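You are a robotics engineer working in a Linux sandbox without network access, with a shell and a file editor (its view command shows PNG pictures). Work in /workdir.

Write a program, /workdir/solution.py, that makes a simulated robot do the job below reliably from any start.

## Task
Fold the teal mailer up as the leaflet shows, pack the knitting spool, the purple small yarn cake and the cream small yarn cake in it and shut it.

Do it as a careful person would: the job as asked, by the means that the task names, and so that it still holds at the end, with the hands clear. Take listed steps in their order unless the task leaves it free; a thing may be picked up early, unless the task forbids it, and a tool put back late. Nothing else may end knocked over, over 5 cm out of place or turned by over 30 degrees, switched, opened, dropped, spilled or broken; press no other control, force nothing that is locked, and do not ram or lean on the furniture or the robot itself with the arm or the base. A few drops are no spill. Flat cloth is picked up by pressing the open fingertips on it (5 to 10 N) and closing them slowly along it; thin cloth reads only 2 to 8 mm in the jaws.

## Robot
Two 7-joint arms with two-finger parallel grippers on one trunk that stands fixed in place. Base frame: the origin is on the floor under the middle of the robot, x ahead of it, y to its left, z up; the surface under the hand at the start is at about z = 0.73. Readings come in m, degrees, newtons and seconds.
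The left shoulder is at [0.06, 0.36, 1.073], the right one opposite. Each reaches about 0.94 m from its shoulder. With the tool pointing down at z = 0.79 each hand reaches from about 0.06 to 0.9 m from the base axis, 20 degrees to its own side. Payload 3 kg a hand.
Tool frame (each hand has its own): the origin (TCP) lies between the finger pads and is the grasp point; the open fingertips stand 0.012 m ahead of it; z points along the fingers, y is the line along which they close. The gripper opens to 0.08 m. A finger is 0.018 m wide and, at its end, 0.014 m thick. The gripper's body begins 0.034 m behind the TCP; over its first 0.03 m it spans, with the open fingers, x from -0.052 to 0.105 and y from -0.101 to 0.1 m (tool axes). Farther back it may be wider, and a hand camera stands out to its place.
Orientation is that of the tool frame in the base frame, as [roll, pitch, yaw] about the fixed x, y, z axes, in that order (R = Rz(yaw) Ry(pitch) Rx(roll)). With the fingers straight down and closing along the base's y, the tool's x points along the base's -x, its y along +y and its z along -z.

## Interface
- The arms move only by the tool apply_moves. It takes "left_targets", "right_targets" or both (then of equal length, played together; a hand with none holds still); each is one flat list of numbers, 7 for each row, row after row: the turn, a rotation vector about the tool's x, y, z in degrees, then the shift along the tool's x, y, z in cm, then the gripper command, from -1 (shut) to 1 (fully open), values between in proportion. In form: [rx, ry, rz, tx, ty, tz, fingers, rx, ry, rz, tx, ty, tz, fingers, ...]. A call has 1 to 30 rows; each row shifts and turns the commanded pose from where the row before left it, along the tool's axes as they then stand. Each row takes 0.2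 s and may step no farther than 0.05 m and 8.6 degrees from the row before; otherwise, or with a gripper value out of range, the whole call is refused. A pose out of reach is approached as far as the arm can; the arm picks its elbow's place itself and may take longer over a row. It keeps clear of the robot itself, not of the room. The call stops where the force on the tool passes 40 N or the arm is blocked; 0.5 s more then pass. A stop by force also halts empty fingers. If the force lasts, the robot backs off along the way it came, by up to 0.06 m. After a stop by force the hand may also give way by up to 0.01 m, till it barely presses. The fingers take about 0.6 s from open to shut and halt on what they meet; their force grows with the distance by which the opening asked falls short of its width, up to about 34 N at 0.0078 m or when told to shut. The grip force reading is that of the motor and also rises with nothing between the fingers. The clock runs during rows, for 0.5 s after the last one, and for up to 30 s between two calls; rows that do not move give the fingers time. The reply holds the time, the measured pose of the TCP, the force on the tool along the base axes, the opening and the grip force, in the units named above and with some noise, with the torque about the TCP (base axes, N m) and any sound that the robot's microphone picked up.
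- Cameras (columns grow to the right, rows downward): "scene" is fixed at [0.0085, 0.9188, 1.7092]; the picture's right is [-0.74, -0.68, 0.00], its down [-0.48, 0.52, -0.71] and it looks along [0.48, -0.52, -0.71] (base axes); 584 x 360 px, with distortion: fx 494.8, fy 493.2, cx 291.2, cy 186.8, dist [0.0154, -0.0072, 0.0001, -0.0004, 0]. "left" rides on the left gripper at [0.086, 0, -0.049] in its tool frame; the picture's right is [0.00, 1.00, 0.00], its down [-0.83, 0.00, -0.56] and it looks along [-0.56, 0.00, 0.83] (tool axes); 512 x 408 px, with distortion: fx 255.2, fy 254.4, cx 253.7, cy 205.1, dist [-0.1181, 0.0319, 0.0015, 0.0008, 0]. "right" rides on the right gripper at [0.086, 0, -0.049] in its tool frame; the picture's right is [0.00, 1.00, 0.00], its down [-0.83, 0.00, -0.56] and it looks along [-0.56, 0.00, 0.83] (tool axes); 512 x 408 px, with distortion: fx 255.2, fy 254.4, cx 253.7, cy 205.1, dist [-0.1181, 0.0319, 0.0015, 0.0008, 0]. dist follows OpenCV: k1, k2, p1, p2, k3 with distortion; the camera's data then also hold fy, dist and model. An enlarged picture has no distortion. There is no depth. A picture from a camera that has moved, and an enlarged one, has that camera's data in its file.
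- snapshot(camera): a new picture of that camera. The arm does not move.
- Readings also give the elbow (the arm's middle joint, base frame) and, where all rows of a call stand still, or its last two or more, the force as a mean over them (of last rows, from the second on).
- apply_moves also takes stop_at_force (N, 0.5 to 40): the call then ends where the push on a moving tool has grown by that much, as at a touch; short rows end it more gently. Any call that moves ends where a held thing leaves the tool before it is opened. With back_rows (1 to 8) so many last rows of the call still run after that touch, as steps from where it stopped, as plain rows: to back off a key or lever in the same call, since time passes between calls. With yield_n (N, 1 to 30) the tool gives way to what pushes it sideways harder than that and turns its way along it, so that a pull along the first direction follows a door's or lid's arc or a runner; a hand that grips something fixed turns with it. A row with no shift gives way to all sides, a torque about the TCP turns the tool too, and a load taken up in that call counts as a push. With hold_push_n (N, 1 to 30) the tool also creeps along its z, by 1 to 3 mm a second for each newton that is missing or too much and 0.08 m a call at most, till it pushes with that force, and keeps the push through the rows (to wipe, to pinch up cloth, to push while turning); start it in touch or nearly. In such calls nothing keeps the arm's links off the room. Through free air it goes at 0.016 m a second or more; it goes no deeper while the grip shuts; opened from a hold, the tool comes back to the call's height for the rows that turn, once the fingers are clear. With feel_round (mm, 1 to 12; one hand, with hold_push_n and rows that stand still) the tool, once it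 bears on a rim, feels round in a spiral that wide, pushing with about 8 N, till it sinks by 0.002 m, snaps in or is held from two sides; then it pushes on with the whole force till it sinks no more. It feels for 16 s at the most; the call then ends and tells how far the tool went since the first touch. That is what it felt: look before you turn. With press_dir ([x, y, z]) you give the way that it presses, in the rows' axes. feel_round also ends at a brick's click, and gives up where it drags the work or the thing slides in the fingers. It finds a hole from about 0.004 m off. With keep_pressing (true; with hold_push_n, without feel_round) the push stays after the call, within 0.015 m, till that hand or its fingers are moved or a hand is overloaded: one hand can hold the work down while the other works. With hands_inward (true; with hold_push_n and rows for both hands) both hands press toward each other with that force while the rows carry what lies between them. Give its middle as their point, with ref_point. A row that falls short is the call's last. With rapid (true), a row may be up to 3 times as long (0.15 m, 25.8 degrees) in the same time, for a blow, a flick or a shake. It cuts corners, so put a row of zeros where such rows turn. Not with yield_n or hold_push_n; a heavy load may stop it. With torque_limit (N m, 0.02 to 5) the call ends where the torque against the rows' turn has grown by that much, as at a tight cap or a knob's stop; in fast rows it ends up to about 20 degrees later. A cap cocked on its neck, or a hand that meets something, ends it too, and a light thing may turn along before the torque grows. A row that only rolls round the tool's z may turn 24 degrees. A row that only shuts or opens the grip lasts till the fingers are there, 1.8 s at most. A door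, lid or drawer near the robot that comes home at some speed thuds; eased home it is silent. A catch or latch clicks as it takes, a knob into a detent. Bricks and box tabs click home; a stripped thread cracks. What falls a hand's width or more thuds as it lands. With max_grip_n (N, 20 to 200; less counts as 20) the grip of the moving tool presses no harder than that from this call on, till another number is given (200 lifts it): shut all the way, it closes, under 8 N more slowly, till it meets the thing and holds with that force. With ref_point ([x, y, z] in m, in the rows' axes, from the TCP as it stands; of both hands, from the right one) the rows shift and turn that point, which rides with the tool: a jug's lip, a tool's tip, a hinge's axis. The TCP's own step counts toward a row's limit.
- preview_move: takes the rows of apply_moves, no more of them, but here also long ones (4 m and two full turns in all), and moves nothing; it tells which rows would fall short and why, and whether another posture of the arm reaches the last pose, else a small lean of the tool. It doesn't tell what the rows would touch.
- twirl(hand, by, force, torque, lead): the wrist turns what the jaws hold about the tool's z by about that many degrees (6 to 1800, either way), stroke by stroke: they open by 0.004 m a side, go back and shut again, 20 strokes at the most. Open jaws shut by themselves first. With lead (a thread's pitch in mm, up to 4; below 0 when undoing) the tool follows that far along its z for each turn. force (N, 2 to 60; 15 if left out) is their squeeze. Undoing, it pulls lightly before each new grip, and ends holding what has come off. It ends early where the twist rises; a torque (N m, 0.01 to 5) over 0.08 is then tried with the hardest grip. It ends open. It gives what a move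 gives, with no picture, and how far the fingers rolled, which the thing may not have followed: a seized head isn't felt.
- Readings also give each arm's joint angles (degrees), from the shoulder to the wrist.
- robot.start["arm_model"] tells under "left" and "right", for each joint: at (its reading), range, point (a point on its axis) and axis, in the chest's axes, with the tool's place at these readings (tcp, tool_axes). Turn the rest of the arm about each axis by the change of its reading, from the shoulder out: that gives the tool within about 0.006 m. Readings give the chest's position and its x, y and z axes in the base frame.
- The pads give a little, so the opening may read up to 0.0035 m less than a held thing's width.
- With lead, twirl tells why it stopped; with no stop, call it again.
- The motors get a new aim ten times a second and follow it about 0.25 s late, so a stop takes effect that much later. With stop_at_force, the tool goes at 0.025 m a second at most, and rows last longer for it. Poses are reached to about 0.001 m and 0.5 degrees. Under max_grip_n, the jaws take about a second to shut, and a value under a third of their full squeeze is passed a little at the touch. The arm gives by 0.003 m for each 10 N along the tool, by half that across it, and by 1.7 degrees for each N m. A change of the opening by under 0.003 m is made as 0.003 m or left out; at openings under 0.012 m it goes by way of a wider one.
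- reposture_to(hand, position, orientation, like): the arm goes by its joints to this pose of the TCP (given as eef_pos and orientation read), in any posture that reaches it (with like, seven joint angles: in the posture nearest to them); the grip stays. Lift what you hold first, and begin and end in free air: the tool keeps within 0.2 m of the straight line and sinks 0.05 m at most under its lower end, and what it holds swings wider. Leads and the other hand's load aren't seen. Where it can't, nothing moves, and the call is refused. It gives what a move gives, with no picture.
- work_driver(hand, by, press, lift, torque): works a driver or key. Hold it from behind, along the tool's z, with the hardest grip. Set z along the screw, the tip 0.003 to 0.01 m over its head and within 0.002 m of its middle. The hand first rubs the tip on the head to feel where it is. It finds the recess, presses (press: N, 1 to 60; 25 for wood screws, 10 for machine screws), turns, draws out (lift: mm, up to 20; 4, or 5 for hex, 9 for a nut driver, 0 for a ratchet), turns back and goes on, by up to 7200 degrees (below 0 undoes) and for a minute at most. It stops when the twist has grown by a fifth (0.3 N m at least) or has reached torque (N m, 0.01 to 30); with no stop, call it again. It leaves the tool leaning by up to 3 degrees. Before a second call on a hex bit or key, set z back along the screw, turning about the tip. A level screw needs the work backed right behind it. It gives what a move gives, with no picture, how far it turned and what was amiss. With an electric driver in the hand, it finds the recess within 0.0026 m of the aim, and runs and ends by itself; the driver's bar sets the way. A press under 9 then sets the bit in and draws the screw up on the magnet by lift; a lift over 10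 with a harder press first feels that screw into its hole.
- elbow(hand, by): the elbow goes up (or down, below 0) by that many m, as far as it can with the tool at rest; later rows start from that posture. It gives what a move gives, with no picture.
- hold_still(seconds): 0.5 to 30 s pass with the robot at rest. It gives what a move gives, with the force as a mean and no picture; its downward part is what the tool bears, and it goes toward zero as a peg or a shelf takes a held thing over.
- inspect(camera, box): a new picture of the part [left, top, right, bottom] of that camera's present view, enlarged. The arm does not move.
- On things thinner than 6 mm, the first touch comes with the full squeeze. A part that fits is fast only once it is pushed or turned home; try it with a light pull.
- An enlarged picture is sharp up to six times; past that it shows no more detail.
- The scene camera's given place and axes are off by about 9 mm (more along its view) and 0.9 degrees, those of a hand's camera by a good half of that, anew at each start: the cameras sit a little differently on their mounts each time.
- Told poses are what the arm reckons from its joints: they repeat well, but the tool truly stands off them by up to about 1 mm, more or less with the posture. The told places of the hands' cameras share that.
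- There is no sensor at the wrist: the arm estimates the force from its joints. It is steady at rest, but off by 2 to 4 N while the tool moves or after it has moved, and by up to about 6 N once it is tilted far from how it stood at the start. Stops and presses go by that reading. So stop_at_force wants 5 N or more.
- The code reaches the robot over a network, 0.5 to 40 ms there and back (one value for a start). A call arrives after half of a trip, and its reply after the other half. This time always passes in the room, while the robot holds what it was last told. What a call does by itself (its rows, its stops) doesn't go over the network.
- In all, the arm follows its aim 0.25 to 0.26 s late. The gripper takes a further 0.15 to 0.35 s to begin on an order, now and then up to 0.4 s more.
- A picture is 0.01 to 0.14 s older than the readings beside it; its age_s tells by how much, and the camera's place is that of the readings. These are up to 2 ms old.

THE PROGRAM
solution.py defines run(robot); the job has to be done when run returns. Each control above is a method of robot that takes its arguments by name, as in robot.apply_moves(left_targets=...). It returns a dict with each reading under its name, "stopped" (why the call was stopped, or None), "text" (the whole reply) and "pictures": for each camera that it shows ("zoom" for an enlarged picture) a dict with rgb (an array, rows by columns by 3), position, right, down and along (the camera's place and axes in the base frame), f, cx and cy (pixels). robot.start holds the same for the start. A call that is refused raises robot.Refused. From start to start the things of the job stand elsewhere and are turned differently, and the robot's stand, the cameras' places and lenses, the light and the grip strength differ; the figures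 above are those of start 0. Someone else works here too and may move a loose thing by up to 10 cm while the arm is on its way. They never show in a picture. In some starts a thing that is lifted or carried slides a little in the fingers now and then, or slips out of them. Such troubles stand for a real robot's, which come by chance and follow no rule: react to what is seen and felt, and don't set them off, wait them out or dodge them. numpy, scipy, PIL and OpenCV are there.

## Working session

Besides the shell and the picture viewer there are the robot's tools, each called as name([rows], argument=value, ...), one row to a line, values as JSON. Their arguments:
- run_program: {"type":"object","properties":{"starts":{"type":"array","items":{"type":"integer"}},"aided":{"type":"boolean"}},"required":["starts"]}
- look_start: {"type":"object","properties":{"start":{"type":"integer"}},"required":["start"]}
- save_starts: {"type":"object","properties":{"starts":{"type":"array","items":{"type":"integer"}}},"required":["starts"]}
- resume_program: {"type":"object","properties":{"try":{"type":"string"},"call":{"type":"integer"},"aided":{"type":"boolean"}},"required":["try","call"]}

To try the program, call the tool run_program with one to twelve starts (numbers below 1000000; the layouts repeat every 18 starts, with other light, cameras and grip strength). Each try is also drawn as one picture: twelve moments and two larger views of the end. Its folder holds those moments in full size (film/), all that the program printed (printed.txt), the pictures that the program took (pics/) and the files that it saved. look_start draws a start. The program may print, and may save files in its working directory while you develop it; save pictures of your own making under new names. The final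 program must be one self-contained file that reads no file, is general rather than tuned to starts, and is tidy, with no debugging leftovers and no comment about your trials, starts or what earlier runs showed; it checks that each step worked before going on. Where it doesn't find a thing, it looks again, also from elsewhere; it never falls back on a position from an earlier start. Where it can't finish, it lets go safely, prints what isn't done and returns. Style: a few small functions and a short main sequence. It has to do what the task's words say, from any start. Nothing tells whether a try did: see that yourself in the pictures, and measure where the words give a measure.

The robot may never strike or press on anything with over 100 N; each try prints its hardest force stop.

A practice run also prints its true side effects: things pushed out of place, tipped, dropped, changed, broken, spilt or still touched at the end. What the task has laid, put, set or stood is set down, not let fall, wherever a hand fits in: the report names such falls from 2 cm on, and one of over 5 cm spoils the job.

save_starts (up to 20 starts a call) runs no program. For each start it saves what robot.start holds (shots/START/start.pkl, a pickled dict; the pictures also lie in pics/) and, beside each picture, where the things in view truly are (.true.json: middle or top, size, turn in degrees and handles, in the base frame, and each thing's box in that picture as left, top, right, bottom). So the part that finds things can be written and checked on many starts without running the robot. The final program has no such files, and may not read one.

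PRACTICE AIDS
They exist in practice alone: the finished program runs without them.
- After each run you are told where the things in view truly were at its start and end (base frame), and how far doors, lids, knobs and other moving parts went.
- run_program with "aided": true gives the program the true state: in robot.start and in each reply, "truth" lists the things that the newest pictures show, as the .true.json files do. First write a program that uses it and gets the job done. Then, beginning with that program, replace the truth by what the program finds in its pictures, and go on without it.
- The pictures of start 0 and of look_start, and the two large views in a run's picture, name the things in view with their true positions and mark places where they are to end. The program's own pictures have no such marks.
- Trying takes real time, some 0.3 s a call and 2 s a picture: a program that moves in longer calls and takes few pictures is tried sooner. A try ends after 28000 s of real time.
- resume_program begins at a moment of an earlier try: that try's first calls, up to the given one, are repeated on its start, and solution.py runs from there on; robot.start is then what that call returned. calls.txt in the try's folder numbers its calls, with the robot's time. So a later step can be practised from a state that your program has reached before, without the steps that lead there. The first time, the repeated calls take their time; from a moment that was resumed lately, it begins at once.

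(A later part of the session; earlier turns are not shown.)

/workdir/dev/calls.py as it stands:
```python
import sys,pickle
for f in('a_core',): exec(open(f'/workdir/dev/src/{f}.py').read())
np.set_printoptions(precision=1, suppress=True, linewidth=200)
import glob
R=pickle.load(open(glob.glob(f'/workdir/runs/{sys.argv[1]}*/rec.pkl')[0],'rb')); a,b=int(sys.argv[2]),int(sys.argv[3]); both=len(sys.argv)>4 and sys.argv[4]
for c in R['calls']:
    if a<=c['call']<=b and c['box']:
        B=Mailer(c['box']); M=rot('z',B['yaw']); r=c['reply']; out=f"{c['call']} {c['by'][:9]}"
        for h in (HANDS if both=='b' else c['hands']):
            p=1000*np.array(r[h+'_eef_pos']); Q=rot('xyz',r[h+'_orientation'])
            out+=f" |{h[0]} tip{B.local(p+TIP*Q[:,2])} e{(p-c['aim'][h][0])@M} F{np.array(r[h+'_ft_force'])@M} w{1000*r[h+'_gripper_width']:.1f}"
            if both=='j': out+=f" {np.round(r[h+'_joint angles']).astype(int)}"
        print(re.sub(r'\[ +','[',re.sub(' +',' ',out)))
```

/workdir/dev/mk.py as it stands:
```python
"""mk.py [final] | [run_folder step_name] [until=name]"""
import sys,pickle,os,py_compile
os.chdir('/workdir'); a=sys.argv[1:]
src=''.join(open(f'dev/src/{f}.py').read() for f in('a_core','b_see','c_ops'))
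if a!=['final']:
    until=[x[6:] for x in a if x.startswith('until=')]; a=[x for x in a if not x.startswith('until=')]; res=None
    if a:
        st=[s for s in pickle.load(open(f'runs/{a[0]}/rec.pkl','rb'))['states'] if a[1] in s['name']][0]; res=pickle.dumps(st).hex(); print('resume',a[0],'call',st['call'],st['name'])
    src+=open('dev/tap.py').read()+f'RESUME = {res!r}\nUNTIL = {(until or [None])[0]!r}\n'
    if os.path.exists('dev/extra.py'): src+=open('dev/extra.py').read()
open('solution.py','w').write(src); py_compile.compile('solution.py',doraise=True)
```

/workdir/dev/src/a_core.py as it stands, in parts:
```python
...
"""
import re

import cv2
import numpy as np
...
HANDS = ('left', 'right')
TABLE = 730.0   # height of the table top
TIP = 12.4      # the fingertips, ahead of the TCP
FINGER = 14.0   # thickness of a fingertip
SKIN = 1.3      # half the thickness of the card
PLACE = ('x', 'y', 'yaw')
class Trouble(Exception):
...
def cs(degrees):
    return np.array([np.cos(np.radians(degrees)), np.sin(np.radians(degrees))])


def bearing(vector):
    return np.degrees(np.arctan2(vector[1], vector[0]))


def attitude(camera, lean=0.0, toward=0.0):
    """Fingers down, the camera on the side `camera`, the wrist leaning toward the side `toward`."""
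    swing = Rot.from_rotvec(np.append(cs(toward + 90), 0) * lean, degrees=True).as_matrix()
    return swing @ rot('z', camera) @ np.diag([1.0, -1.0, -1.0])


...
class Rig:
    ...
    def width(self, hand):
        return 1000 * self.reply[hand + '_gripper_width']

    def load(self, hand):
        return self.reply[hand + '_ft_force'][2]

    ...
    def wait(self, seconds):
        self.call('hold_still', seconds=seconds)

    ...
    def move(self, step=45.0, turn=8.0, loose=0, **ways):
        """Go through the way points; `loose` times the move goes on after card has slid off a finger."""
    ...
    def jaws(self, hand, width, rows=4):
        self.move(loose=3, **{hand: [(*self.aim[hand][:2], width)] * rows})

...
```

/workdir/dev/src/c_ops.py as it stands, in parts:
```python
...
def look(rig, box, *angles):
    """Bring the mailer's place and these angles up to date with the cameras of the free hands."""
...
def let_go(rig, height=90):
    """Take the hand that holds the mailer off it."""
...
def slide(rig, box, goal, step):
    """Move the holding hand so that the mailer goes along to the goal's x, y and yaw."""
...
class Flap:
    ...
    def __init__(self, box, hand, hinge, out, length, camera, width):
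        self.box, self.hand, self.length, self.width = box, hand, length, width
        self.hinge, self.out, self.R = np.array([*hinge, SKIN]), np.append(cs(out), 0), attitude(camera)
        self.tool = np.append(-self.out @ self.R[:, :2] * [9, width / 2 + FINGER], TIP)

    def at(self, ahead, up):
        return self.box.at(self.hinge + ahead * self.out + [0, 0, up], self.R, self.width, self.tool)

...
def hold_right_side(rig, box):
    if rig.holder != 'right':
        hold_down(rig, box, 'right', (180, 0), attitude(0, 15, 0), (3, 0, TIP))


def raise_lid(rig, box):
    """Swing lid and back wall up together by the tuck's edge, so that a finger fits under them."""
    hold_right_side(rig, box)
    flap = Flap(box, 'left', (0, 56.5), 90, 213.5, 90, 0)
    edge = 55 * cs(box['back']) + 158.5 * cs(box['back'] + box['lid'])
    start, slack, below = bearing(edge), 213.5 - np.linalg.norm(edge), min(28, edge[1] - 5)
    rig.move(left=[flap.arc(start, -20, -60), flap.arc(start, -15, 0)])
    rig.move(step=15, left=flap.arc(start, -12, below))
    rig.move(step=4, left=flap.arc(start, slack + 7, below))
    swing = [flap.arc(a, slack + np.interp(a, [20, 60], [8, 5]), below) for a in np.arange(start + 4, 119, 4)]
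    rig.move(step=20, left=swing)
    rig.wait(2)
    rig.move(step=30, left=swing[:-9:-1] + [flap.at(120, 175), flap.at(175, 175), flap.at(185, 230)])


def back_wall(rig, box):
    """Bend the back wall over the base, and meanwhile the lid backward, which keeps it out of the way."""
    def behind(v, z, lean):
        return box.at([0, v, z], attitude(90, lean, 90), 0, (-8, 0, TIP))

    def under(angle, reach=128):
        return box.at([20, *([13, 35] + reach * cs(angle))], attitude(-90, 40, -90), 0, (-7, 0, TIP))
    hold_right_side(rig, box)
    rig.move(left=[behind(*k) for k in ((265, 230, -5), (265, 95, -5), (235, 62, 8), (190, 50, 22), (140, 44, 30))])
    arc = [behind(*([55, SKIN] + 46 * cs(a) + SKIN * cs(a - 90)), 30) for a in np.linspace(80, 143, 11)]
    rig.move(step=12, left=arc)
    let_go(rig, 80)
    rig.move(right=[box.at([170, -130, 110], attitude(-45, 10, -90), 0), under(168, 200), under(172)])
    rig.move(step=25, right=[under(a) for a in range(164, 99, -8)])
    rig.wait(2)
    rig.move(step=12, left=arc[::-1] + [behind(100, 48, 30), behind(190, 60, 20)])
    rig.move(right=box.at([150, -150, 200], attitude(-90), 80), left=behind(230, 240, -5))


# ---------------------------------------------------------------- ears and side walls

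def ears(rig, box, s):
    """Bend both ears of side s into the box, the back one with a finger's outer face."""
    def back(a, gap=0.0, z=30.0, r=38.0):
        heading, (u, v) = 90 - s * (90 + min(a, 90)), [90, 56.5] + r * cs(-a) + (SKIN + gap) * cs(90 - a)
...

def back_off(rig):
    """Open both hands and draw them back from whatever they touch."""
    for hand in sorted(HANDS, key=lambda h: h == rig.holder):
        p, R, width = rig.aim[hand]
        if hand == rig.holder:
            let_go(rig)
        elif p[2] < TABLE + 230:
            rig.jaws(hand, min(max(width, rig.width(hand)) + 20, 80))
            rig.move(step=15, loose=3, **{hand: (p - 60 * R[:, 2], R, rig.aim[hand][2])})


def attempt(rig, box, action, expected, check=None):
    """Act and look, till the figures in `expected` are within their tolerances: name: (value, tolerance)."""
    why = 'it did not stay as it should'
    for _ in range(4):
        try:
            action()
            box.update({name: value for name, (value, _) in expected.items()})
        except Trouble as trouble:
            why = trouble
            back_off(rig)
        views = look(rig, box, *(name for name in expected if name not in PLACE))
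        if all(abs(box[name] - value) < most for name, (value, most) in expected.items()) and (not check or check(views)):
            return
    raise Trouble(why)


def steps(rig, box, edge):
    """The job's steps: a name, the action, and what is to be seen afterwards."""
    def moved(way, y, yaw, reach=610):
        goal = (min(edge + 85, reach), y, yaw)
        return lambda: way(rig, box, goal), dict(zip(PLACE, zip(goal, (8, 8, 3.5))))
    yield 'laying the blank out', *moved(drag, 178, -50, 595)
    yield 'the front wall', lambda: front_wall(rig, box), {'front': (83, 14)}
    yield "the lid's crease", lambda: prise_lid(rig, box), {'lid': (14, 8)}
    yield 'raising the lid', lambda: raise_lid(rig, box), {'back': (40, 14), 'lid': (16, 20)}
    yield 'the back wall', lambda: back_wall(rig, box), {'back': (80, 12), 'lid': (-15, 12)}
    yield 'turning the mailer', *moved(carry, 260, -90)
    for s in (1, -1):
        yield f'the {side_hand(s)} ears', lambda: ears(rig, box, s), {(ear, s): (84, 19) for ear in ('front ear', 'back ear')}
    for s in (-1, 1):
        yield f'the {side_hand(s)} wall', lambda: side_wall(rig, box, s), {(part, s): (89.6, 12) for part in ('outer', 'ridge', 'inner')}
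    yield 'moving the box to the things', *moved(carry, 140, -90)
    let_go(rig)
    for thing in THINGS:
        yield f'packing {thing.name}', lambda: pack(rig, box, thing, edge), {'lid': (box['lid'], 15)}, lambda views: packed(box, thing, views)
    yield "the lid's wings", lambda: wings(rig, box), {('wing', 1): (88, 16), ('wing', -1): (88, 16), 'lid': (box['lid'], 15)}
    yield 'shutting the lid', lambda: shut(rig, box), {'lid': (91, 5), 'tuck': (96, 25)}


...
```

```bash
cd /workdir; sed -n 22,34p dev/sim.py | cut -c1-260; python dev/calls.py 053 200 240 | cut -c1-150
```

```text
    return P
def mesh(name,V): return f'<mesh name="{name}" vertex="{" ".join("%.6f"%(x/1000) for v in V for x in v)}"/>'
def sym(L): return [(sx*x,y,z) for x,y,z in L for sx in(1,-1)]
FINGER={'tip':sym([(6,0.3,12.4),(6,13,12.4),(8.6,0,10),(8.6,14,10),(6.5,14,11.6),(6.5,0,11.9),(8.7,0,-5.6),(8.7,14,-5.6)]),
 'mid':sym([(8.7,8,-5.6),(8.7,14,-5.6),(10.5,17,-22.6),(10.5,25,-22.6)]),
 'root':sym([(10.5,10,-20),(10.5,25,-22.6),(10.5,10,-34),(10.5,25,-34)])}
def box(a,b,c,d,e,f): return [(x,y,z) for x in(a,b) for y in(c,d) for z in(e,f)]
def cube(c,h,tilt): 
    R=Rot.from_euler('y',tilt,degrees=True).as_matrix(); return [np.array(c)+R@np.array(v) for v in box(-h,h,-h,h,-h,h)]
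HAND={'body':sym([(x,s*y,z) for x,y,z in[(18,96,-33.6),(21,102,-42),(28,102,-85),(31,60,-100),(26,100,-100)] for s in(1,-1)]),
 'box':box(-52,-29,-14,14,-79,-39),'camera':cube((89,0,-59),13,-34),
 'stalk':[(x+dx,y,z+dz) for x,z in((25,-85),(80,-63)) for dx,dz in((2,-6),(-2,6)) for y in(-6,6)],
 'wrist':[(50*np.cos(a),50*np.sin(a),z) for a in np.arange(12)*np.pi/6 for z in(-103,-260)]}
201 hold_down |r tip[177. -0.7 16.5] e[-0.1 -0.7 -0.3] F[1.3 1. 0.5] w78.0
202 hold_down |r tip[176.9 0.3 9. ] e[-0.2 0.2 0.2] F[1.1 1.7 0.3] w78.0
203 hold_down |r tip[177.1 0.6 4.7] e[-0. 0.5 4.9] F[0. 0. 10.2] w78.3
204 press |r tip[177.1 0.6 4.6] e[-0. 0.5 7.7] F[-0.4 -3.2 16.7] w78.3
205 press |r tip[177.1 0.6 4.6] e[-0. 0.5 8.8] F[-0.5 -4.3 19. ] w78.3
206 hold_down |r tip[177.1 0.6 4.6] e[1.3 0.5 8.8] F[0.9 -4.4 19. ] w78.3
207 raise_lid |l tip[-0.2 290.2 40.5] e[-0.2 -0.4 0.5] F[-1.4 0.9 0.2] w0.0
208 raise_lid |l tip[-0.7 287.1 12.1] e[-0.7 -0.6 0.6] F[-1.2 1.4 1.6] w0.0
209 raise_lid |l tip[-3. 273. 11.] e[-3.1 5.1 3. ] F[-5. 11.5 1.2] w0.0
210 raise_lid |l tip[-0.2 -27.6 166. ] e[-0.2 -0.8 0.4] F[0.5 -0.1 1. ] w0.0
212 raise_lid |l tip[-0.4 250. 231.7] e[-0.4 -0.4 0.4] F[-1.6 0.9 -2. ] w0.0
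213 look |l tip[-117.3 110.8 247. ] e[-0.1 -0.5 0. ] F[-2.1 0.1 -0.5] w79.9
216 raise_lid |l tip[-0.2 269.6 103.7] e[-0.2 -0.4 0.2] F[-1.6 1.4 0.5] w0.0
217 raise_lid |l tip[-0.3 267.6 74.8] e[-0.3 0.3 0.6] F[-1.9 1.5 -0.6] w0.0
218 raise_lid |l tip[-0.6 249. 66.5] e[-0.7 2.2 2.7] F[-1.7 7.7 1.2] w0.0
219 raise_lid |l tip[-0.2 -32.4 164.2] e[-0.2 -0.5 -0.1] F[0.1 -0.1 0. ] w0.0
221 raise_lid |l tip[0.8 250.7 230.5] e[0.8 0.2 -0.8] F[-1.4 1. -0.6] w0.0
222 look |l tip[-116.3 112.2 246.2] e[0.4 0. -0.8] F[-1.4 1.6 0. ] w79.9
225 raise_lid |l tip[0.5 265.3 111.7] e[0.5 -0.1 -0.2] F[-0. 0.6 -0.3] w0.0
226 raise_lid |l tip[-0.2 262.7 82.8] e[-0.3 -0.1 0.4] F[-0.5 1.9 0.3] w0.0
227 raise_lid |l tip[-0.2 241.7 70.9] e[-0.2 0.1 0.4] F[-0. 1.7 0.7] w0.0
228 raise_lid |l tip[-0.6 -28.4 167.3] e[-0.6 0.3 0.5] F[-1.4 1.6 -0.3] w0.0
230 raise_lid |l tip[0.3 250.3 231.5] e[0.3 -0.1 0.2] F[-1.3 -0.7 -0.6] w0.0
231 look |l tip[-115.6 112.5 247.3] e[1. 0.3 0.3] F[-1.1 0.3 0.5] w79.9
234 raise_lid |l tip[0.2 261.1 119.2] e[0.1 0. -0.2] F[-2.3 0.6 0.7] w0.0
235 raise_lid |l tip[0.7 258.1 89.5] e[0.7 -0.4 -0.3] F[-2.4 1.5 -0.6] w0.0
236 raise_lid |l tip[0.5 236.5 75.8] e[0.5 -0.4 -0.8] F[-0.6 -0.7 -0.2] w0.0
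237 raise_lid |l tip[0.3 -24.4 168.6] e[0.3 -0. -0.8] F[-1.2 0. -0.1] w0.0
239 raise_lid |l tip[0.1 250. 231.1] e[0.1 -0.5 -0.2] F[-2.2 0.2 -0.8] w0.0
240 look |l tip[-116.6 111.4 246.5] e[0.2 -0.9 -0.5] F[-1.3 2.7 0.3] w79.9
```

```bash
cd /workdir; python - <<'EOF'
p='/workdir/dev/src/c_ops.py'; s=open(p).read()
s=s.replace('''        self.tool = np.append(-self.out @ self.R[:, :2] * [9, width / 2 + FINGER], TIP)
''','''        self.tool = (0, -np.sign(self.R[:, 1] @ self.out) * (width / 2 + FINGER), TIP)
''')
a=s.index("def raise_lid"); b=s.index("def back_wall")
s=s[:a]+'''def raise_lid(rig, box):
    """Lift the tuck's edge on one pad, grip it, and swing lid and back wall up, so that a finger fits behind them."""
    def way(angle, reach, width):
        lean = np.interp(angle, [55, 125], [10, -30])
        return box.at([0, *([56.5, SKIN] + reach * cs(angle))], attitude(180, lean, 90), width, (0, width / 2, TIP - 16))
    hold_right_side(rig, box)
    edge = 55 * cs(box['back']) + 158.5 * cs(box['back'] + box['lid'])
    start, reach = bearing(edge), np.linalg.norm(edge)
    rig.move(left=[way(start + 25, reach + 45, 80), way(start + 2, reach + 14, 80)])
    rig.move(step=4, left=way(start, reach - 7, 80))
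    rig.move(step=12, loose=2, left=[way(a, reach - 7, np.interp(a, [55, 75], [80, 0])) for a in np.linspace(start, 75, 16)])
    rig.jaws('left', 0)
    if not 1.5 < rig.width('left') < 4.5:
        raise Trouble('the tuck is not between the fingers')
    rig.move(step=20, left=[way(a, 208, 0) for a in range(80, 126, 5)])
    rig.wait(2)
    rig.move(step=25, left=[way(a, 208, 0) for a in range(120, 64, -5)])
    rig.move(step=15, loose=2, left=[way(65, 208, 0), way(60, 210, 60), way(55, 214, 80), way(58, 275, 80)])


'''+s[b:]
s=s.replace("{'front': (83, 14)}","{'front': (83, 14), ('front ear', 1): (-5, 25), ('front ear', -1): (-5, 25)}")
s=s.replace("{'back': (40, 14), 'lid': (16, 20)}","{'back': (46, 16), 'lid': (22, 16)}")
open(p,'w').write(s)
EOF
python dev/mk.py 052_start0 "raising the lid" "until=the left ears"
```

```text
resume 052_start0 call 200 raising the lid
```

resume_program(try="052_start0", call=200, aided=true)

```text
start 0: the program crashed; ended at 410 s after 72 calls; force stops 0; side effects: none; picture: runs/054_start0/film.png
truly, at the start (base frame, m): teal mailer middle [0.548, 0.198, 0.731], turned -66.0 degrees; knitting spool middle [0.736, -0.217, 0.751], turned 124.0 degrees; teal mailer inside top [0.552, 0.2, 0.733], turned -66.0 degrees; small yarn cake middle [0.661, -0.253, 0.753], turned -56.0 degrees; small yarn cake middle [0.604, -0.321, 0.753], turned -16.0 degrees; wooden tray middle [0.668, -0.263, 0.737], turned 124.0 degrees; teal mailer back wall middle [0.625, 0.233, 0.731], turned to -0.0 degrees (shut 90.0, open 0.0); teal mailer lid middle [0.7, 0.266, 0.731], turned to -0.0 degrees (shut 90.0, open 0.0); teal mailer left back ear middle [0.577, 0.337, 0.731], turned to 0.0 degrees (shut 90.0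, open 0.0); teal mailer left lid wing middle [0.66, 0.36, 0.731], turned to 0.0 degrees (shut 90.0, open 0.0); teal mailer left outer wall middle [0.499, 0.309, 0.731], turned to -0.0 degrees (shut 90.0, open 0.0); teal mailer right back ear middle [0.67, 0.127, 0.731], turned to 0.0 degrees (shut 90.0, open 0.0); teal mailer right lid wing middle [0.743, 0.173, 0.731], turned to 0.0 degrees (shut 90.0, open 0.0); teal mailer left wall top middle [0.486, 0.337, 0.731], turned to 0.0 degrees (shut 90.0, open 0.0); teal mailer tuck flap middle [0.772, 0.298, 0.731], turned to -0.0 degrees (shut 90.0, open 0.0); teal mailer right outer wall middle [0.597, 0.088, 0.731], turned to -0.0 degrees (shut 90.0, open 0.0)
truly, at the end (base frame, m): teal mailer middle [0.402, -0.071, 0.732], turned -2.0 degrees; knitting spool middle [0.736, -0.217, 0.751], turned 124.0 degrees; small yarn cake middle [0.661, -0.253, 0.753], turned -56.0 degrees; small yarn cake middle [0.604, -0.321, 0.753], turned -16.0 degrees; teal mailer lid middle [0.404, -0.019, 0.838], turned to 30.0 degrees (shut 90.0, open 0.0); teal mailer tuck flap middle [0.403, -0.042, 0.913], turned to 1.2 degrees (shut 90.0, open 0.0); teal mailer front wall middle [0.399, -0.131, 0.759], turned to 83.6 degrees (shut 90.0, open 0.0); teal mailer left lid wing middle [0.302, -0.015, 0.839], turned to 0.0 degrees (shut 90.0, open 0.0); teal mailer back wall middle [0.404, -0.009, 0.758], turned to 77.1 degrees (shut 90.0, open 0.0); teal mailer right front ear middle [0.514, -0.139, 0.757], turned to -8.8 degrees (shut 90.0, open 0.0); teal mailer right lid wing middle [0.506, -0.024, 0.839], turned to 1.4 degrees (shut 90.0, open 0.0); teal mailer left back ear middle [0.29, -0.005, 0.757], turned to 0.1 degrees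 (shut 90.0, open 0.0); teal mailer right back ear middle [0.519, -0.013, 0.757], turned to -0.2 degrees (shut 90.0, open 0.0); teal mailer right outer wall middle [0.523, -0.076, 0.732], turned to 0.0 degrees (shut 90.0, open 0.0); teal mailer left front ear middle [0.285, -0.13, 0.757], turned to -8.8 degrees (shut 90.0, open 0.0); teal mailer right wall top middle [0.554, -0.077, 0.732], turned to -0.1 degrees (shut 90.0, open 0.0)
truly, parts that move: teal mailer back wall turns from 90 (shut) to 0 (open) degrees: -0 at the start, -0.1 to 134 on the way, 77.1 at the end; teal mailer lid turns from 90 (shut) to 0 (open) degrees: -0 at the start, -0 to 59.9 on the way, 30 at the end; teal mailer left back ear turns from 90 (shut) to 0 (open) degrees: 0 at the start, 0 to 0.1 on the way, 0.1 at the end; teal mailer left lid wing turns from 90 (shut) to 0 (open) degrees: 0 at the start, 0 to 0 on the way, 0 at the end; teal mailer left outer wall turns from 90 (shut) to 0 (open) degrees: -0 at the start, -1.5 to 0.2 on the way, -1.4 at the end; teal mailer right back ear turns from 90 (shut) to 0 (open) degrees: 0 at the start, -0.5 to 0.2 on the way, -0.2 at the end; teal mailer right lid wing turns from 90 (shut) to 0 (open) degrees: 0 at the start, 0 to 1.5 on the way, 1.4 at the end; teal mailer left wall top turns from 90 (shut) to 0 (open) degrees: 0 at the start, -0.1 to 0 on the way, -0.1 at the end
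)
    ~~~~~~^^
  File "solution.py", line 953, in <lambda>
    yield 'the back wall', lambda: back_wall(rig, box), {'back': (80, 12), 'lid': (-15, 12)}
                                   ~~~~~~~~~^^^^^^^^^^
  File "solution.py", line 628, in back_wall
    rig.move(right=[box.at([170, -130, 110], attitude(-45, 10, -90), 0), under(168, 200), under(172)])
    ~~~~~~~~^^^^^^^^^^^^^^^^^^^^^^^^^^^^^^^^^^^^^^^^^^^^^^^^^^^^^^^^^^^^^^^^^^^^^^^^^^^^^^^^^^^^^^^^^^
  File "solution.py", line 1054, in move
    try: return _move(rig, *a, **k)
                ~~~~~^^^^^^^^^^^^^^
  File "solution.py", line 134, in move
    raise Trouble(why)
<run_path>.Trouble: stopped in row 13 (right hand): the arm was blocked; the commanded pose is now the measured one

During handling of the above exception, another exception occurred:

Traceback (most recent call last):
  File "solution.py", line 1072, in run
    attempt(rig, box, *step)
    ~~~~~~~^^^^^^^^^^^^^^^^^
  File "solution.py", line 937, in attempt
    back_off(rig)
    ~~~~~~~~^^^^^
  File "solution.py", line 925, in back_off
    rig.move(step=15, loose=3, **{hand: (p - 60 * R[:, 2], R, rig.aim[hand][2])})
    ~~~~~~~~^^^^^^^^^^^^^^^^^^^^^^^^^^^^^^^^^^^^^^^^^^^^^^^^^^^^^^^^^^^^^^^^^^^^^
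  File "solution.py", line 1054, in move
    try: return _move(rig, *a, **k)
                ~~~~~^^^^^^^^^^^^^^
  File "solution.py", line 134, in move
    raise Trouble(why)
<run_path>.Trouble: stopped in row 4 (right hand): the arm was blocked; the commanded pose is now the measured one

During handling of the above exception, another exception occurred:

Traceback (most recent call last):
  File "solution.py", line 1076, in run
    print(f'NOT DONE: {name} ({why})'); back_off(rig)
                                        ~~~~~~~~^^^^^
  File "solution.py", line 925, in back_off
    rig.move(step=15, loose=3, **{hand: (p - 60 * R[:, 2], R, rig.aim[hand][2])})
    ~~~~~~~~^^^^^^^^^^^^^^^^^^^^^^^^^^^^^^^^^^^^^^^^^^^^^^^^^^^^^^^^^^^^^^^^^^^^^
  File "solution.py", line 1054, in move
    try: return _move(rig, *a, **k)
                ~~~~~^^^^^^^^^^^^^^
  File "solution.py", line 134, in move
    raise Trouble(why)
<run_path>.Trouble: stopped in row 2 (right hand): the arm was blocked; the commanded pose is now the measured one
```

```bash
cd /workdir; grep -v "^  File\|^    \(~~\|rig\|try\|raise\|yield\)" runs/054_start0/printed.txt | head -24 | cut -c1-170; python dev/calls.py 054 207 275 j | cut -c1-190
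```

```text
raising the lid
  look c217 t308 q0.84 at 473,179,-46.6 err [-0.8 -0.3] 0.0 back=38/38 lid=30/30 Rfe=0/-9
the back wall
  look c232 t340 q0.92 at 415,83,-24.0 err [ 0.7 -0.4] -0.2 back=46/45 lid=30/30 Rfe=0/-9
  look c252 t376 q0.70 at 400,-25,-2.2 err [ 0.6 -0.3] 0.1 back=46/47 lid=31/30 Rfe=0/-9 Lfe=0/-9
    ! 264 stopped in row 13 (right hand): the arm was blocked; the commanded pose is now the measured one
    ! 268 stopped in row 4 (right hand): the arm was blocked; the commanded pose is now the measured one
NOT DONE: the back wall (stopped in row 4 (right hand): the arm was blocked; the commanded pose is now the measured one)
    ! 272 stopped in row 2 (right hand): the arm was blocked; the commanded pose is now the measured one
Traceback (most recent call last):
<run_path>.Trouble: stopped in row 13 (right hand): the arm was blocked; the commanded pose is now the measured one

During handling of the above exception, another exception occurred:

Traceback (most recent call last):
<run_path>.Trouble: stopped in row 4 (right hand): the arm was blocked; the commanded pose is now the measured one

During handling of the above exception, another exception occurred:
207 raise_lid |l tip[-0.2 235. 40.3] e[-0.2 -0.7 0.4] F[0.1 0.3 0.9] w79.9 [15 37 -15 111 24 42 -64]
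208 raise_lid |l tip[-3.1 222.8 31.4] e[-3.1 6.1 3. ] F[-6.3 13.8 3. ] w79.9 [16 37 -14 114 25 39 -63]
209 raise_lid |l tip[-0.2 109.5 183.6] e[-0.3 -0.5 -0.1] F[0.4 1.8 -2.6] w1.8 [32 5 -20 137 2 37 -36]
210 raise_lid |l tip[-0.1 109.6 183.7] e[-0.2 -0.4 0. ] F[0.4 1.7 -2.3] w1.8 [32 5 -20 136 2 38 -36]
211 raise_lid |l tip[0.7 -55.9 158.7] e[0.7 -1.3 0.8] F[0.6 2.5 3.2] w2.7 [42 -1 -4 150 -54 39 36]
213 raise_lid |l tip[-0.5 142.8 174.7] e[-0.5 -0.3 0.9] F[-3. 0.6 2.2] w2.0 [27 11 -18 130 10 44 -46]
214 raise_lid |l tip[0. 160. 224.9] e[0. -0.3 0.5] F[-2.1 0.4 -0.9] w79.9 [24 9 -19 123 11 55 -49]
215 look |l tip[-117.1 110.9 247.3] e[0.1 -0.4 0.3] F[-1.2 0.9 -3.4] w79.9 [25 -18 -23 150 -6 46 -74]
218 back_wall |l tip[0.7 146.4 40.9] e[0.8 -0.5 0.9] F[-1.6 2.1 0.6] w0.0 [8 36 -6 112 29 58 -155]
219 back_wall |l tip[-1.9 28.7 26.7] e[-1.8 2.7 0.6] F[-8.1 7.9 -1.3] w0.0 [14 29 -1 128 36 46 -154]
220 let_go |r tip[177.6 0.1 5.1] e[1.1 1.2 5.4] F[3.8 -0.3 9.4] w78.0 [8 57 31 92 -17 42 -93]
221 let_go |r tip[176.3 -1.2 9.6] e[-0.1 -0.1 -0.1] F[1.5 0.8 -0.4] w78.0 [8 56 31 92 -17 41 -93]
222 let_go |r tip[176.3 -1.4 89.7] e[-0.1 -0.4 0. ] F[0. 1.6 -0.5] w78.0 [5 47 35 96 -14 47 -92]
223 back_wall |r tip[19.4 -119.1 48.1] e[-0.6 -0. -0.2] F[1.6 -0.3 -1.1] w0.0 [-25 73 67 134 -140 52 90]
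224 back_wall |r tip[20. -15.5 156.4] e[-0. -0.9 -0.2] F[-0.3 0.4 -2.5] w0.0 [-20 70 76 120 -120 50 74]
226 back_wall |l tip[-0.1 197.6 58.2] e[-0.1 0.1 0.9] F[-1.7 0.4 0.6] w0.0 [10 34 -10 111 25 52 -153]
227 back_wall |l tip[0.3 237.4 240.7] e[0.3 -0.6 0. ] F[-3.1 -0.4 -0.6] w0.0 [22 11 -20 120 0 46 -134] |r tip[149.9 -150.8 200.8] e[-0.2 -0.8 0.8] F[-0.5 0.8 -0.9] w79.7 [-42 64 91 126 -68 7
228 look |l tip[-117.3 112.3 247.5] e[-0.5 0.2 0.5] F[-1.4 -0.6 -0.8] w79.9 [19 -18 -18 150 -3 46 -76] |r tip[83.4 -77.6 247.5] e[-0. -0.3 0.5] F[-0.1 0.3 -0.6] w79.7 [-26 67 93 112 -68 81 5
233 hold_down |r tip[176.5 0.2 16.3] e[-0.6 0.2 -0.5] F[1.1 0.4 1. ] w79.7 [-21 84 71 92 -69 71 -92]
234 hold_down |r tip[176.8 0.2 9.2] e[-0.3 0.2 0.4] F[1.4 0.1 0.6] w79.7 [-20 82 68 92 -66 68 -93]
235 hold_down |r tip[177.1 -0.1 5.1] e[0. -0.1 5.3] F[-1.7 -3. 11.9] w79.8 [-20 82 68 92 -66 68 -93]
236 press |r tip[177.1 0. 4.9] e[-0. 0. 7.6] F[-3.1 -5.2 18.7] w79.8 [-20 82 68 92 -66 68 -93]
237 hold_down |r tip[177.1 0. 4.9] e[1.3 0. 7.6] F[-0.4 -2.9 18.1] w79.8 [-20 82 68 92 -66 67 -93]
238 back_wall |l tip[0.3 146.2 40.2] e[0.3 -0.7 0.2] F[-1.5 2.1 0. ] w0.0 [-2 23 13 139 46 35 -145]
239 back_wall |l tip[-2.7 27.6 26.3] e[-2.7 1.6 0.2] F[-8.9 7.5 0.7] w0.0 [7 25 21 141 58 25 -142]
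240 let_go |r tip[177.7 -0.1 4.9] e[1.8 -0. 4.1] F[3.8 -0.7 8.9] w79.7 [-20 82 67 92 -66 68 -94]
241 let_go |r tip[175.5 0.2 10.4] e[-0.3 0.2 -0.4] F[1.5 0.5 -0.3] w79.7 [-20 82 68 92 -66 68 -93]
242 let_go |r tip[176.3 -0.2 90.9] e[0.5 -0.2 0.1] F[1.7 0.4 -0.6] w79.7 [-23 76 74 96 -62 73 -92]
243 back_wall |r tip[18.8 -120.2 47.9] e[-1.2 -1.1 -0.4] F[1.4 -1.2 -1.7] w0.0 [-56 85 62 146 -139 36 43]
244 back_wall |r tip[19.6 -14.6 156.6] e[-0.4 0. 0. ] F[0.6 0.2 -1.5] w0.0 [-43 81 79 137 -118 43 41]
246 back_wall |l tip[0.5 197.4 57.1] e[0.4 -0.1 -0.1] F[0.4 -1.2 -0.7] w0.0 [2 19 7 141 35 31 -137]
247 back_wall |l tip[-0.4 238.3 241. ] e[-0.4 0.3 0.3] F[-0.8 1. -1.8] w0.0 [7 -9 1 144 -6 44 -100] |r tip[149.1 -150.4 200.5] e[-0.9 -0.4 0.5] F[0.9 1.6 0.8] w79.9 [-55 66 94 131 -69 77 8]
248 look |l tip[-78. 151.2 246.4] e[0.1 0.2 -0.6] F[-1.5 1.9 -0.1] w79.9 [10 -27 7 160 8 46 -70] |r tip[33.9 -100.8 246.6] e[0.2 -0. -0.4] F[1.1 1.2 0.3] w79.9 [-46 65 101 134 -65 78 8]
253 hold_down |r tip[176.5 0.3 16.5] e[-0.6 0.4 -0.3] F[1.3 1.6 1.1] w79.9 [-24 83 71 94 -70 77 -114]
254 hold_down |r tip[176.4 -0.4 8.9] e[-0.7 -0.3 0.1] F[2.4 -0. 1.2] w79.9 [-24 84 71 94 -70 76 -114]
255 hold_down |r tip[177.2 0.1 4.8] e[0.1 0.1 5. ] F[-0.3 -2.6 11.1] w79.9 [-24 83 70 94 -69 75 -115]
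256 press |r tip[177.6 0.4 4.7] e[0.4 0.4 7.8] F[-1.5 -2.4 17.8] w79.9 [-24 83 69 94 -69 75 -114]
257 press |r tip[177.6 0.4 4.7] e[0.4 0.4 8.8] F[-2.3 -2.9 20. ] w79.9 [-24 83 69 94 -69 75 -114]
258 hold_down |r tip[177.5 0.4 4.7] e[1.6 0.4 8.8] F[1.6 -1.4 19. ] w79.9 [-24 83 69 94 -70 74 -114]
259 back_wall |l tip[0.1 147. 40.7] e[0.1 -0. 0.8] F[-0.9 2.7 0.8] w0.0 [-33 37 60 153 48 -4 -121]
260 back_wall |l tip[0.6 25.9 27.4] e[0.6 -0.1 1.3] F[2.8 1.2 3.1] w0.0 [-9 44 53 141 48 -10 -110]
261 let_go |r tip[177.6 -0.1 4.8] e[1.7 -0.1 5.4] F[4.1 -1.2 12.9] w79.9 [-24 82 69 94 -69 75 -115]
262 let_go |r tip[175.5 0.4 9.6] e[-0.2 0.4 0.2] F[1.5 -0. 0.2] w79.9 [-24 82 70 94 -68 75 -115]
263 let_go |r tip[175.5 -0.7 89.8] e[-0.3 -0.8 0.4] F[2.8 -0.4 0.3] w79.9 [-27 77 76 97 -64 80 -114]
264 back_wall |r tip[52.3 -173.1 80.5] e[0. 0. 0.] F[1.4 -1.1 -1.6] w0.0 [-80 69 67 150 -78 30 -46]
265 back_off |l tip[-0.1 25.5 26.8] e[-0.1 -0.4 0.7] F[-1.5 1.5 0.1] w20.0 [-9 44 53 141 48 -10 -110]
266 back_off |l tip[0.1 55.7 78.9] e[0. -0.3 0.9] F[-0.1 0.3 -1.5] w20.0 [-18 31 60 148 49 -2 -108]
267 back_off |r tip[52.3 -172.9 80.6] e[-0. 0.2 0.1] F[1.8 -1.1 -1.6] w20.0 [-80 69 67 150 -77 30 -46]
268 back_off |r tip[51.7 -186.1 101.5] e[0. 0. 0.] F[1.8 -0.4 -1.5] w20.0 [-85 68 71 152 -73 33 -50]
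269 back_off |l tip[-0.1 55.5 78.9] e[-0.2 -0.5 0.9] F[0.2 1.2 -0.7] w40.0 [-18 31 60 148 49 -2 -108]
270 back_off |l tip[-0.6 85.1 130.9] e[-0.7 -0.9 0.9] F[-0.2 0.5 0.4] w40.0 [-36 17 76 152 53 10 -108]
271 back_off |r tip[51.5 -185.8 102. ] e[-0.2 0.3 0.5] F[2.3 -0.2 -0.6] w40.0 [-85 68 71 152 -73 33 -50]
272 back_off |r tip[51. -185.8 104.6] e[0. 0. 0.] F[1.4 -0.8 -0.5] w40.0 [-84 63 71 153 -68 28 -52]
```

View /workdir/runs/054_start0/film.png

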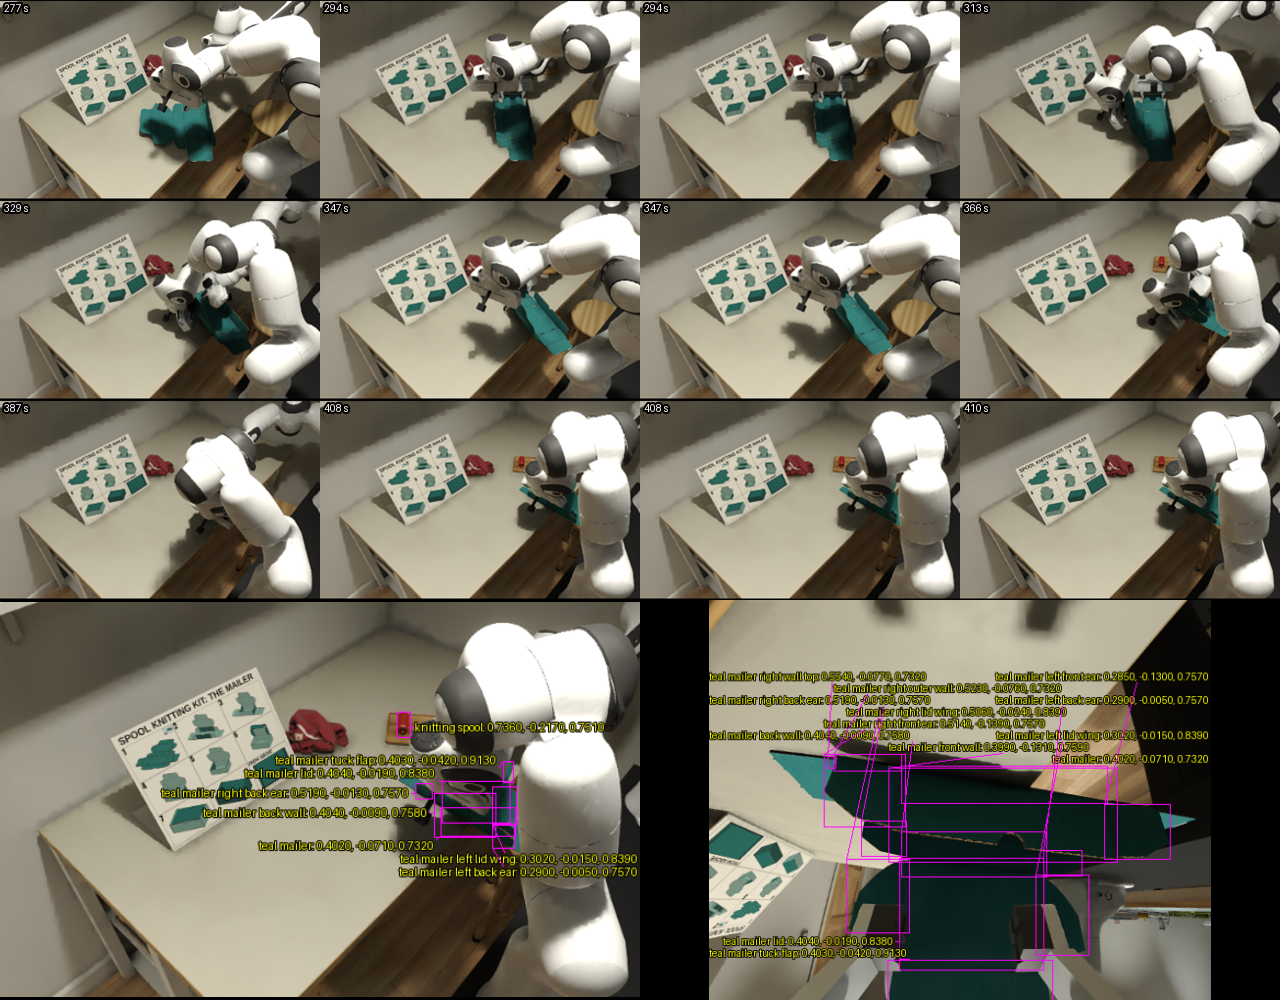

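```bash
cd /workdir; python - <<'EOF'
p='/workdir/dev/src/c_ops.py'; s=open(p).read()
s=s.replace("attitude(0, 15, 0), (3, 0, TIP))","attitude(0, 15, 0), (3, 0, TIP), newtons=25)")
s=s.replace("for a in range(80, 126, 5)])","for a in range(80, 121, 5)])").replace("for a in range(120, 64, -5)])","for a in range(115, 64, -5)])")
a=s.index("def back_wall"); b=s.index("# ---------------------------------------------------------------- ears")
s=s[:a]+'''def back_wall(rig, box):
    """Bend the back wall over the base, and meanwhile the lid backward, which keeps it out of the way.

    The left fingertip bears on the lid's root and a little downward, so that the mailer does not slide."""
    def behind(v, z, lean):
        return box.at([15, v, z], attitude(90, lean, 90), 0, (-8, 0, TIP))

    def under(angle, reach=128):
        return box.at([20, *([13, 35] + reach * cs(angle))], attitude(-90, 40, -90), 0, (-7, 0, TIP))
    hold_right_side(rig, box)
    rig.move(left=[behind(*k) for k in ((265, 230, -5), (265, 95, -5), (235, 62, 8), (190, 52, 22), (140, 50, 30))])
    arc = [behind(*([56.5, SKIN] + reach * cs(angle)), 30) for angle, reach in np.linspace((52, 65), (146, 60), 13)]
    rig.move(step=12, left=arc)
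    if rig.load('left') < 4:
        raise Trouble('the back wall is not under the fingers')
    let_go(rig, 80)
    rig.move(right=[box.at([170, -130, 110], attitude(-45, 10, -90), 0), under(168, 200), under(172)])
    rig.move(step=25, right=[under(a) for a in range(164, 99, -8)])
    rig.wait(2)
    rig.move(step=12, left=arc[:3:-1] + [behind(110, 58, 30), behind(190, 60, 20)])
    rig.move(right=box.at([150, -150, 200], attitude(-90), 80), left=behind(230, 240, -5))


'''+s[b:]
a=s.index("def back_off"); b=s.index("def attempt")
s=s[:a]+'''def back_off(rig):
    """Open both hands and draw them back from whatever they touch, the holding hand last."""
    for hand in sorted(HANDS, key=lambda h: h == rig.holder):
        p, R, width = rig.aim[hand]
        with suppress(Trouble):
            if hand == rig.holder:
                let_go(rig)
            elif p[2] < TABLE + 230:
                rig.jaws(hand, min(max(width, rig.width(hand)) + 20, 80))
                rig.move(step=15, loose=3, **{hand: (p - 60 * R[:, 2], R, rig.aim[hand][2])})


'''+s[b:]
s=s.replace("{'back': (46, 16), 'lid': (22, 16)}","{'back': (42, 16), 'lid': (26, 16)}")
open(p,'w').write(s)
p='/workdir/dev/src/a_core.py'; s=open(p).read()
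s=s.replace("import re\n","import re\nfrom contextlib import suppress\n")
open(p,'w').write(s)
EOF
python dev/mk.py 052_start0 "raising the lid" "until=the back wall"
cat >> solution.py <<'EOF'
_attempt = attempt
def attempt(rig, box, action, expected, check=None):
    try: action()
    except Trouble as t: print('TROUBLE', t); back_off(rig)
    box.update({name: value for name, (value, _) in expected.items()})
    look(rig, box, *(name for name in expected if name not in PLACE))
EOF
```

```text
resume 052_start0 call 200 raising the lid
```

resume_program(try="052_start0", call=200, aided=true)

```text
start 0: the program ran to its end; ended at 348 s after 38 calls; force stops 0; side effects: none; picture: runs/055_start0/film.png
truly, at the start (base frame, m): teal mailer middle [0.548, 0.198, 0.731], turned -66.0 degrees; knitting spool middle [0.736, -0.217, 0.751], turned 124.0 degrees; teal mailer inside top [0.552, 0.2, 0.733], turned -66.0 degrees; small yarn cake middle [0.661, -0.253, 0.753], turned -56.0 degrees; small yarn cake middle [0.604, -0.321, 0.753], turned -16.0 degrees; wooden tray middle [0.668, -0.263, 0.737], turned 124.0 degrees; teal mailer back wall middle [0.625, 0.233, 0.731], turned to -0.0 degrees (shut 90.0, open 0.0); teal mailer lid middle [0.7, 0.266, 0.731], turned to -0.0 degrees (shut 90.0, open 0.0); teal mailer left back ear middle [0.577, 0.337, 0.731], turned to 0.0 degrees (shut 90.0, open 0.0); teal mailer left lid wing middle [0.66, 0.36, 0.731], turned to 0.0 degrees (shut 90.0, open 0.0); teal mailer left outer wall middle [0.499, 0.309, 0.731], turned to -0.0 degrees (shut 90.0, open 0.0); teal mailer right back ear middle [0.67, 0.127, 0.731], turned to 0.0 degrees (shut 90.0, open 0.0); teal mailer right lid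 wing middle [0.743, 0.173, 0.731], turned to 0.0 degrees (shut 90.0, open 0.0); teal mailer left wall top middle [0.486, 0.337, 0.731], turned to 0.0 degrees (shut 90.0, open 0.0); teal mailer tuck flap middle [0.772, 0.298, 0.731], turned to -0.0 degrees (shut 90.0, open 0.0); teal mailer right outer wall middle [0.597, 0.088, 0.731], turned to -0.0 degrees (shut 90.0, open 0.0)
truly, at the end (base frame, m): teal mailer middle [0.456, 0.163, 0.732], turned -47.0 degrees; knitting spool middle [0.736, -0.217, 0.751], turned 124.0 degrees; teal mailer inside top [0.459, 0.165, 0.733], turned -47.0 degrees; small yarn cake middle [0.661, -0.253, 0.753], turned -56.0 degrees; small yarn cake middle [0.604, -0.321, 0.753], turned -16.0 degrees; teal mailer left lid wing middle [0.444, 0.292, 0.84], turned to 0.0 degrees (shut 90.0, open 0.0); teal mailer tuck flap middle [0.532, 0.233, 0.914], turned to -1.4 degrees (shut 90.0, open 0.0); teal mailer lid middle [0.514, 0.217, 0.839], turned to -10.6 degrees (shut 90.0, open 0.0); teal mailer right lid wing middle [0.584, 0.143, 0.84], turned to 0.0 degrees (shut 90.0, open 0.0); teal mailer front wall middle [0.412, 0.12, 0.758], turned to 79.4 degrees (shut 90.0, open 0.0); teal mailer left back ear middle [0.424, 0.289, 0.757], turned to -7.6 degrees (shut 90.0, open 0.0); teal mailer right front ear middle [0.487, 0.035, 0.757], turned to -8.8 degrees (shut 90.0, open 0.0); teal mailer back wall middle [0.5, 0.204, 0.759], turned to 83.3 degrees (shut 90.0, open 0.0); teal mailer left wall top middle [0.352, 0.273, 0.731], turned to 0.0 degrees (shut 90.0, open 0.0); teal mailer left outer wall middle [0.373, 0.251, 0.732], turned to -0.0 degrees (shut 90.0, open 0.0); teal mailer left inner wall middle [0.332, 0.295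, 0.731], turned to -0.0 degrees (shut 90.0, open 0.0)
truly, parts that move: teal mailer back wall turns from 90 (shut) to 0 (open) degrees: -0 at the start, -0.1 to 144.5 on the way, 83.3 at the end; teal mailer lid turns from 90 (shut) to 0 (open) degrees: -0 at the start, -43.3 to 59.7 on the way, -10.6 at the end; teal mailer left back ear turns from 90 (shut) to 0 (open) degrees: 0 at the start, -19 to 0.1 on the way, -7.6 at the end; teal mailer left lid wing turns from 90 (shut) to 0 (open) degrees: 0 at the start, 0 to 0 on the way, 0 at the end; teal mailer left outer wall turns from 90 (shut) to 0 (open) degrees: -0 at the start, -0 to 0.4 on the way, -0 at the end; teal mailer right back ear turns from 90 (shut) to 0 (open) degrees: 0 at the start, -19 to 0.1 on the way, -7.6 at the end; teal mailer right lid wing turns from 90 (shut) to 0 (open) degrees: 0 at the start, 0 to 0 on the way, 0 at the end; teal mailer left wall top turns from 90 (shut) to 0 (open) degrees: 0 at the start, 0 to 0 on the way, 0 at the end
raising the lid
  look c218 t309 q0.86 at 473,179,-46.4 err [-1.1 -0.2] -0.2 back=33/33 lid=29/29 Rfe=0/-9
the back wall
    low match 0.63
    low match 0.63
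  look c238 t348 q0.74 at 457,162,-46.6 err [ 1.4 -0.3] -0.0 back=82/83 lid=-9/-11 Rfe=0/-9 Lbe=0/-8
```

```bash
cd /workdir; python dev/calls.py 055 217 230 b | cut -c1-190
```

```text
219 back_wall |l tip[15.3 147.1 46.2] e[0.4 0.1 0.2] F[-1.4 -1. -0.1] w0.0 |r tip[177.8 0.4 4.7] e[1.7 1.4 11.7] F[0.2 -4.7 23.9] w78.3
220 back_wall |l tip[15.5 15.7 37.7] e[0.5 2. 6.8] F[-5.3 3.6 17.1] w0.0 |r tip[177.8 0.4 4.7] e[1.7 1.4 11.7] F[1.1 -5.1 24.3] w78.3
221 let_go |l tip[15.3 14.5 36.2] e[0.3 0.8 5.3] F[-4.5 1.5 14.9] w0.0 |r tip[177.8 0.4 4.8] e[1.7 1.4 8.3] F[3.2 0.1 15.2] w78.3
222 let_go |l tip[15.7 13.9 35.2] e[0.8 0.2 4.3] F[-4.4 0.7 12.8] w0.0 |r tip[175.3 -1.3 6.4] e[-0.7 -0.2 -0.1] F[1.1 -0.7 0.1] w78.0
223 let_go |l tip[15.7 14. 34.7] e[0.7 0.3 3.8] F[-3.4 1.2 11.1] w0.0 |r tip[175.3 -1.4 85.9] e[-0.7 -0.4 -0.6] F[1.3 1.2 -0.3] w78.0
224 back_wall |l tip[15.8 14.1 33.8] e[0.8 0.5 2.9] F[-3.3 1. 10.8] w0.0 |r tip[20.3 -118.8 48.2] e[0.2 0.3 -0.1] F[-0.3 -0.8 -2.7] w0.0
225 back_wall |l tip[16.2 15.1 33. ] e[1.2 1.5 2.1] F[0.1 3. 7.9] w0.0 |r tip[20. -15.3 157.5] e[-0. -0.7 0.9] F[0.8 -2.7 -1.7] w0.0
227 back_wall |l tip[15.7 197.7 57. ] e[0.7 0.2 -0.2] F[-0.7 -0. -1.5] w0.0 |r tip[20.6 -14.3 157. ] e[0.5 0.3 0.4] F[0.6 0.4 -1. ] w0.0
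228 back_wall |l tip[15.3 238.1 239.9] e[0.2 0.2 -0.8] F[-1.1 -1. -0.7] w0.0 |r tip[150.3 -149.6 200.3] e[0.3 0.4 0.3] F[-0.4 0.6 -0.2] w79.7
229 look |l tip[-115.5 112.8 246.3] e[1. 0.3 -0.7] F[0.5 1.4 0.1] w79.9 |r tip[83.8 -77.7 247.1] e[0.7 -0. 0.1] F[1.1 1.4 0.5] w79.7
```

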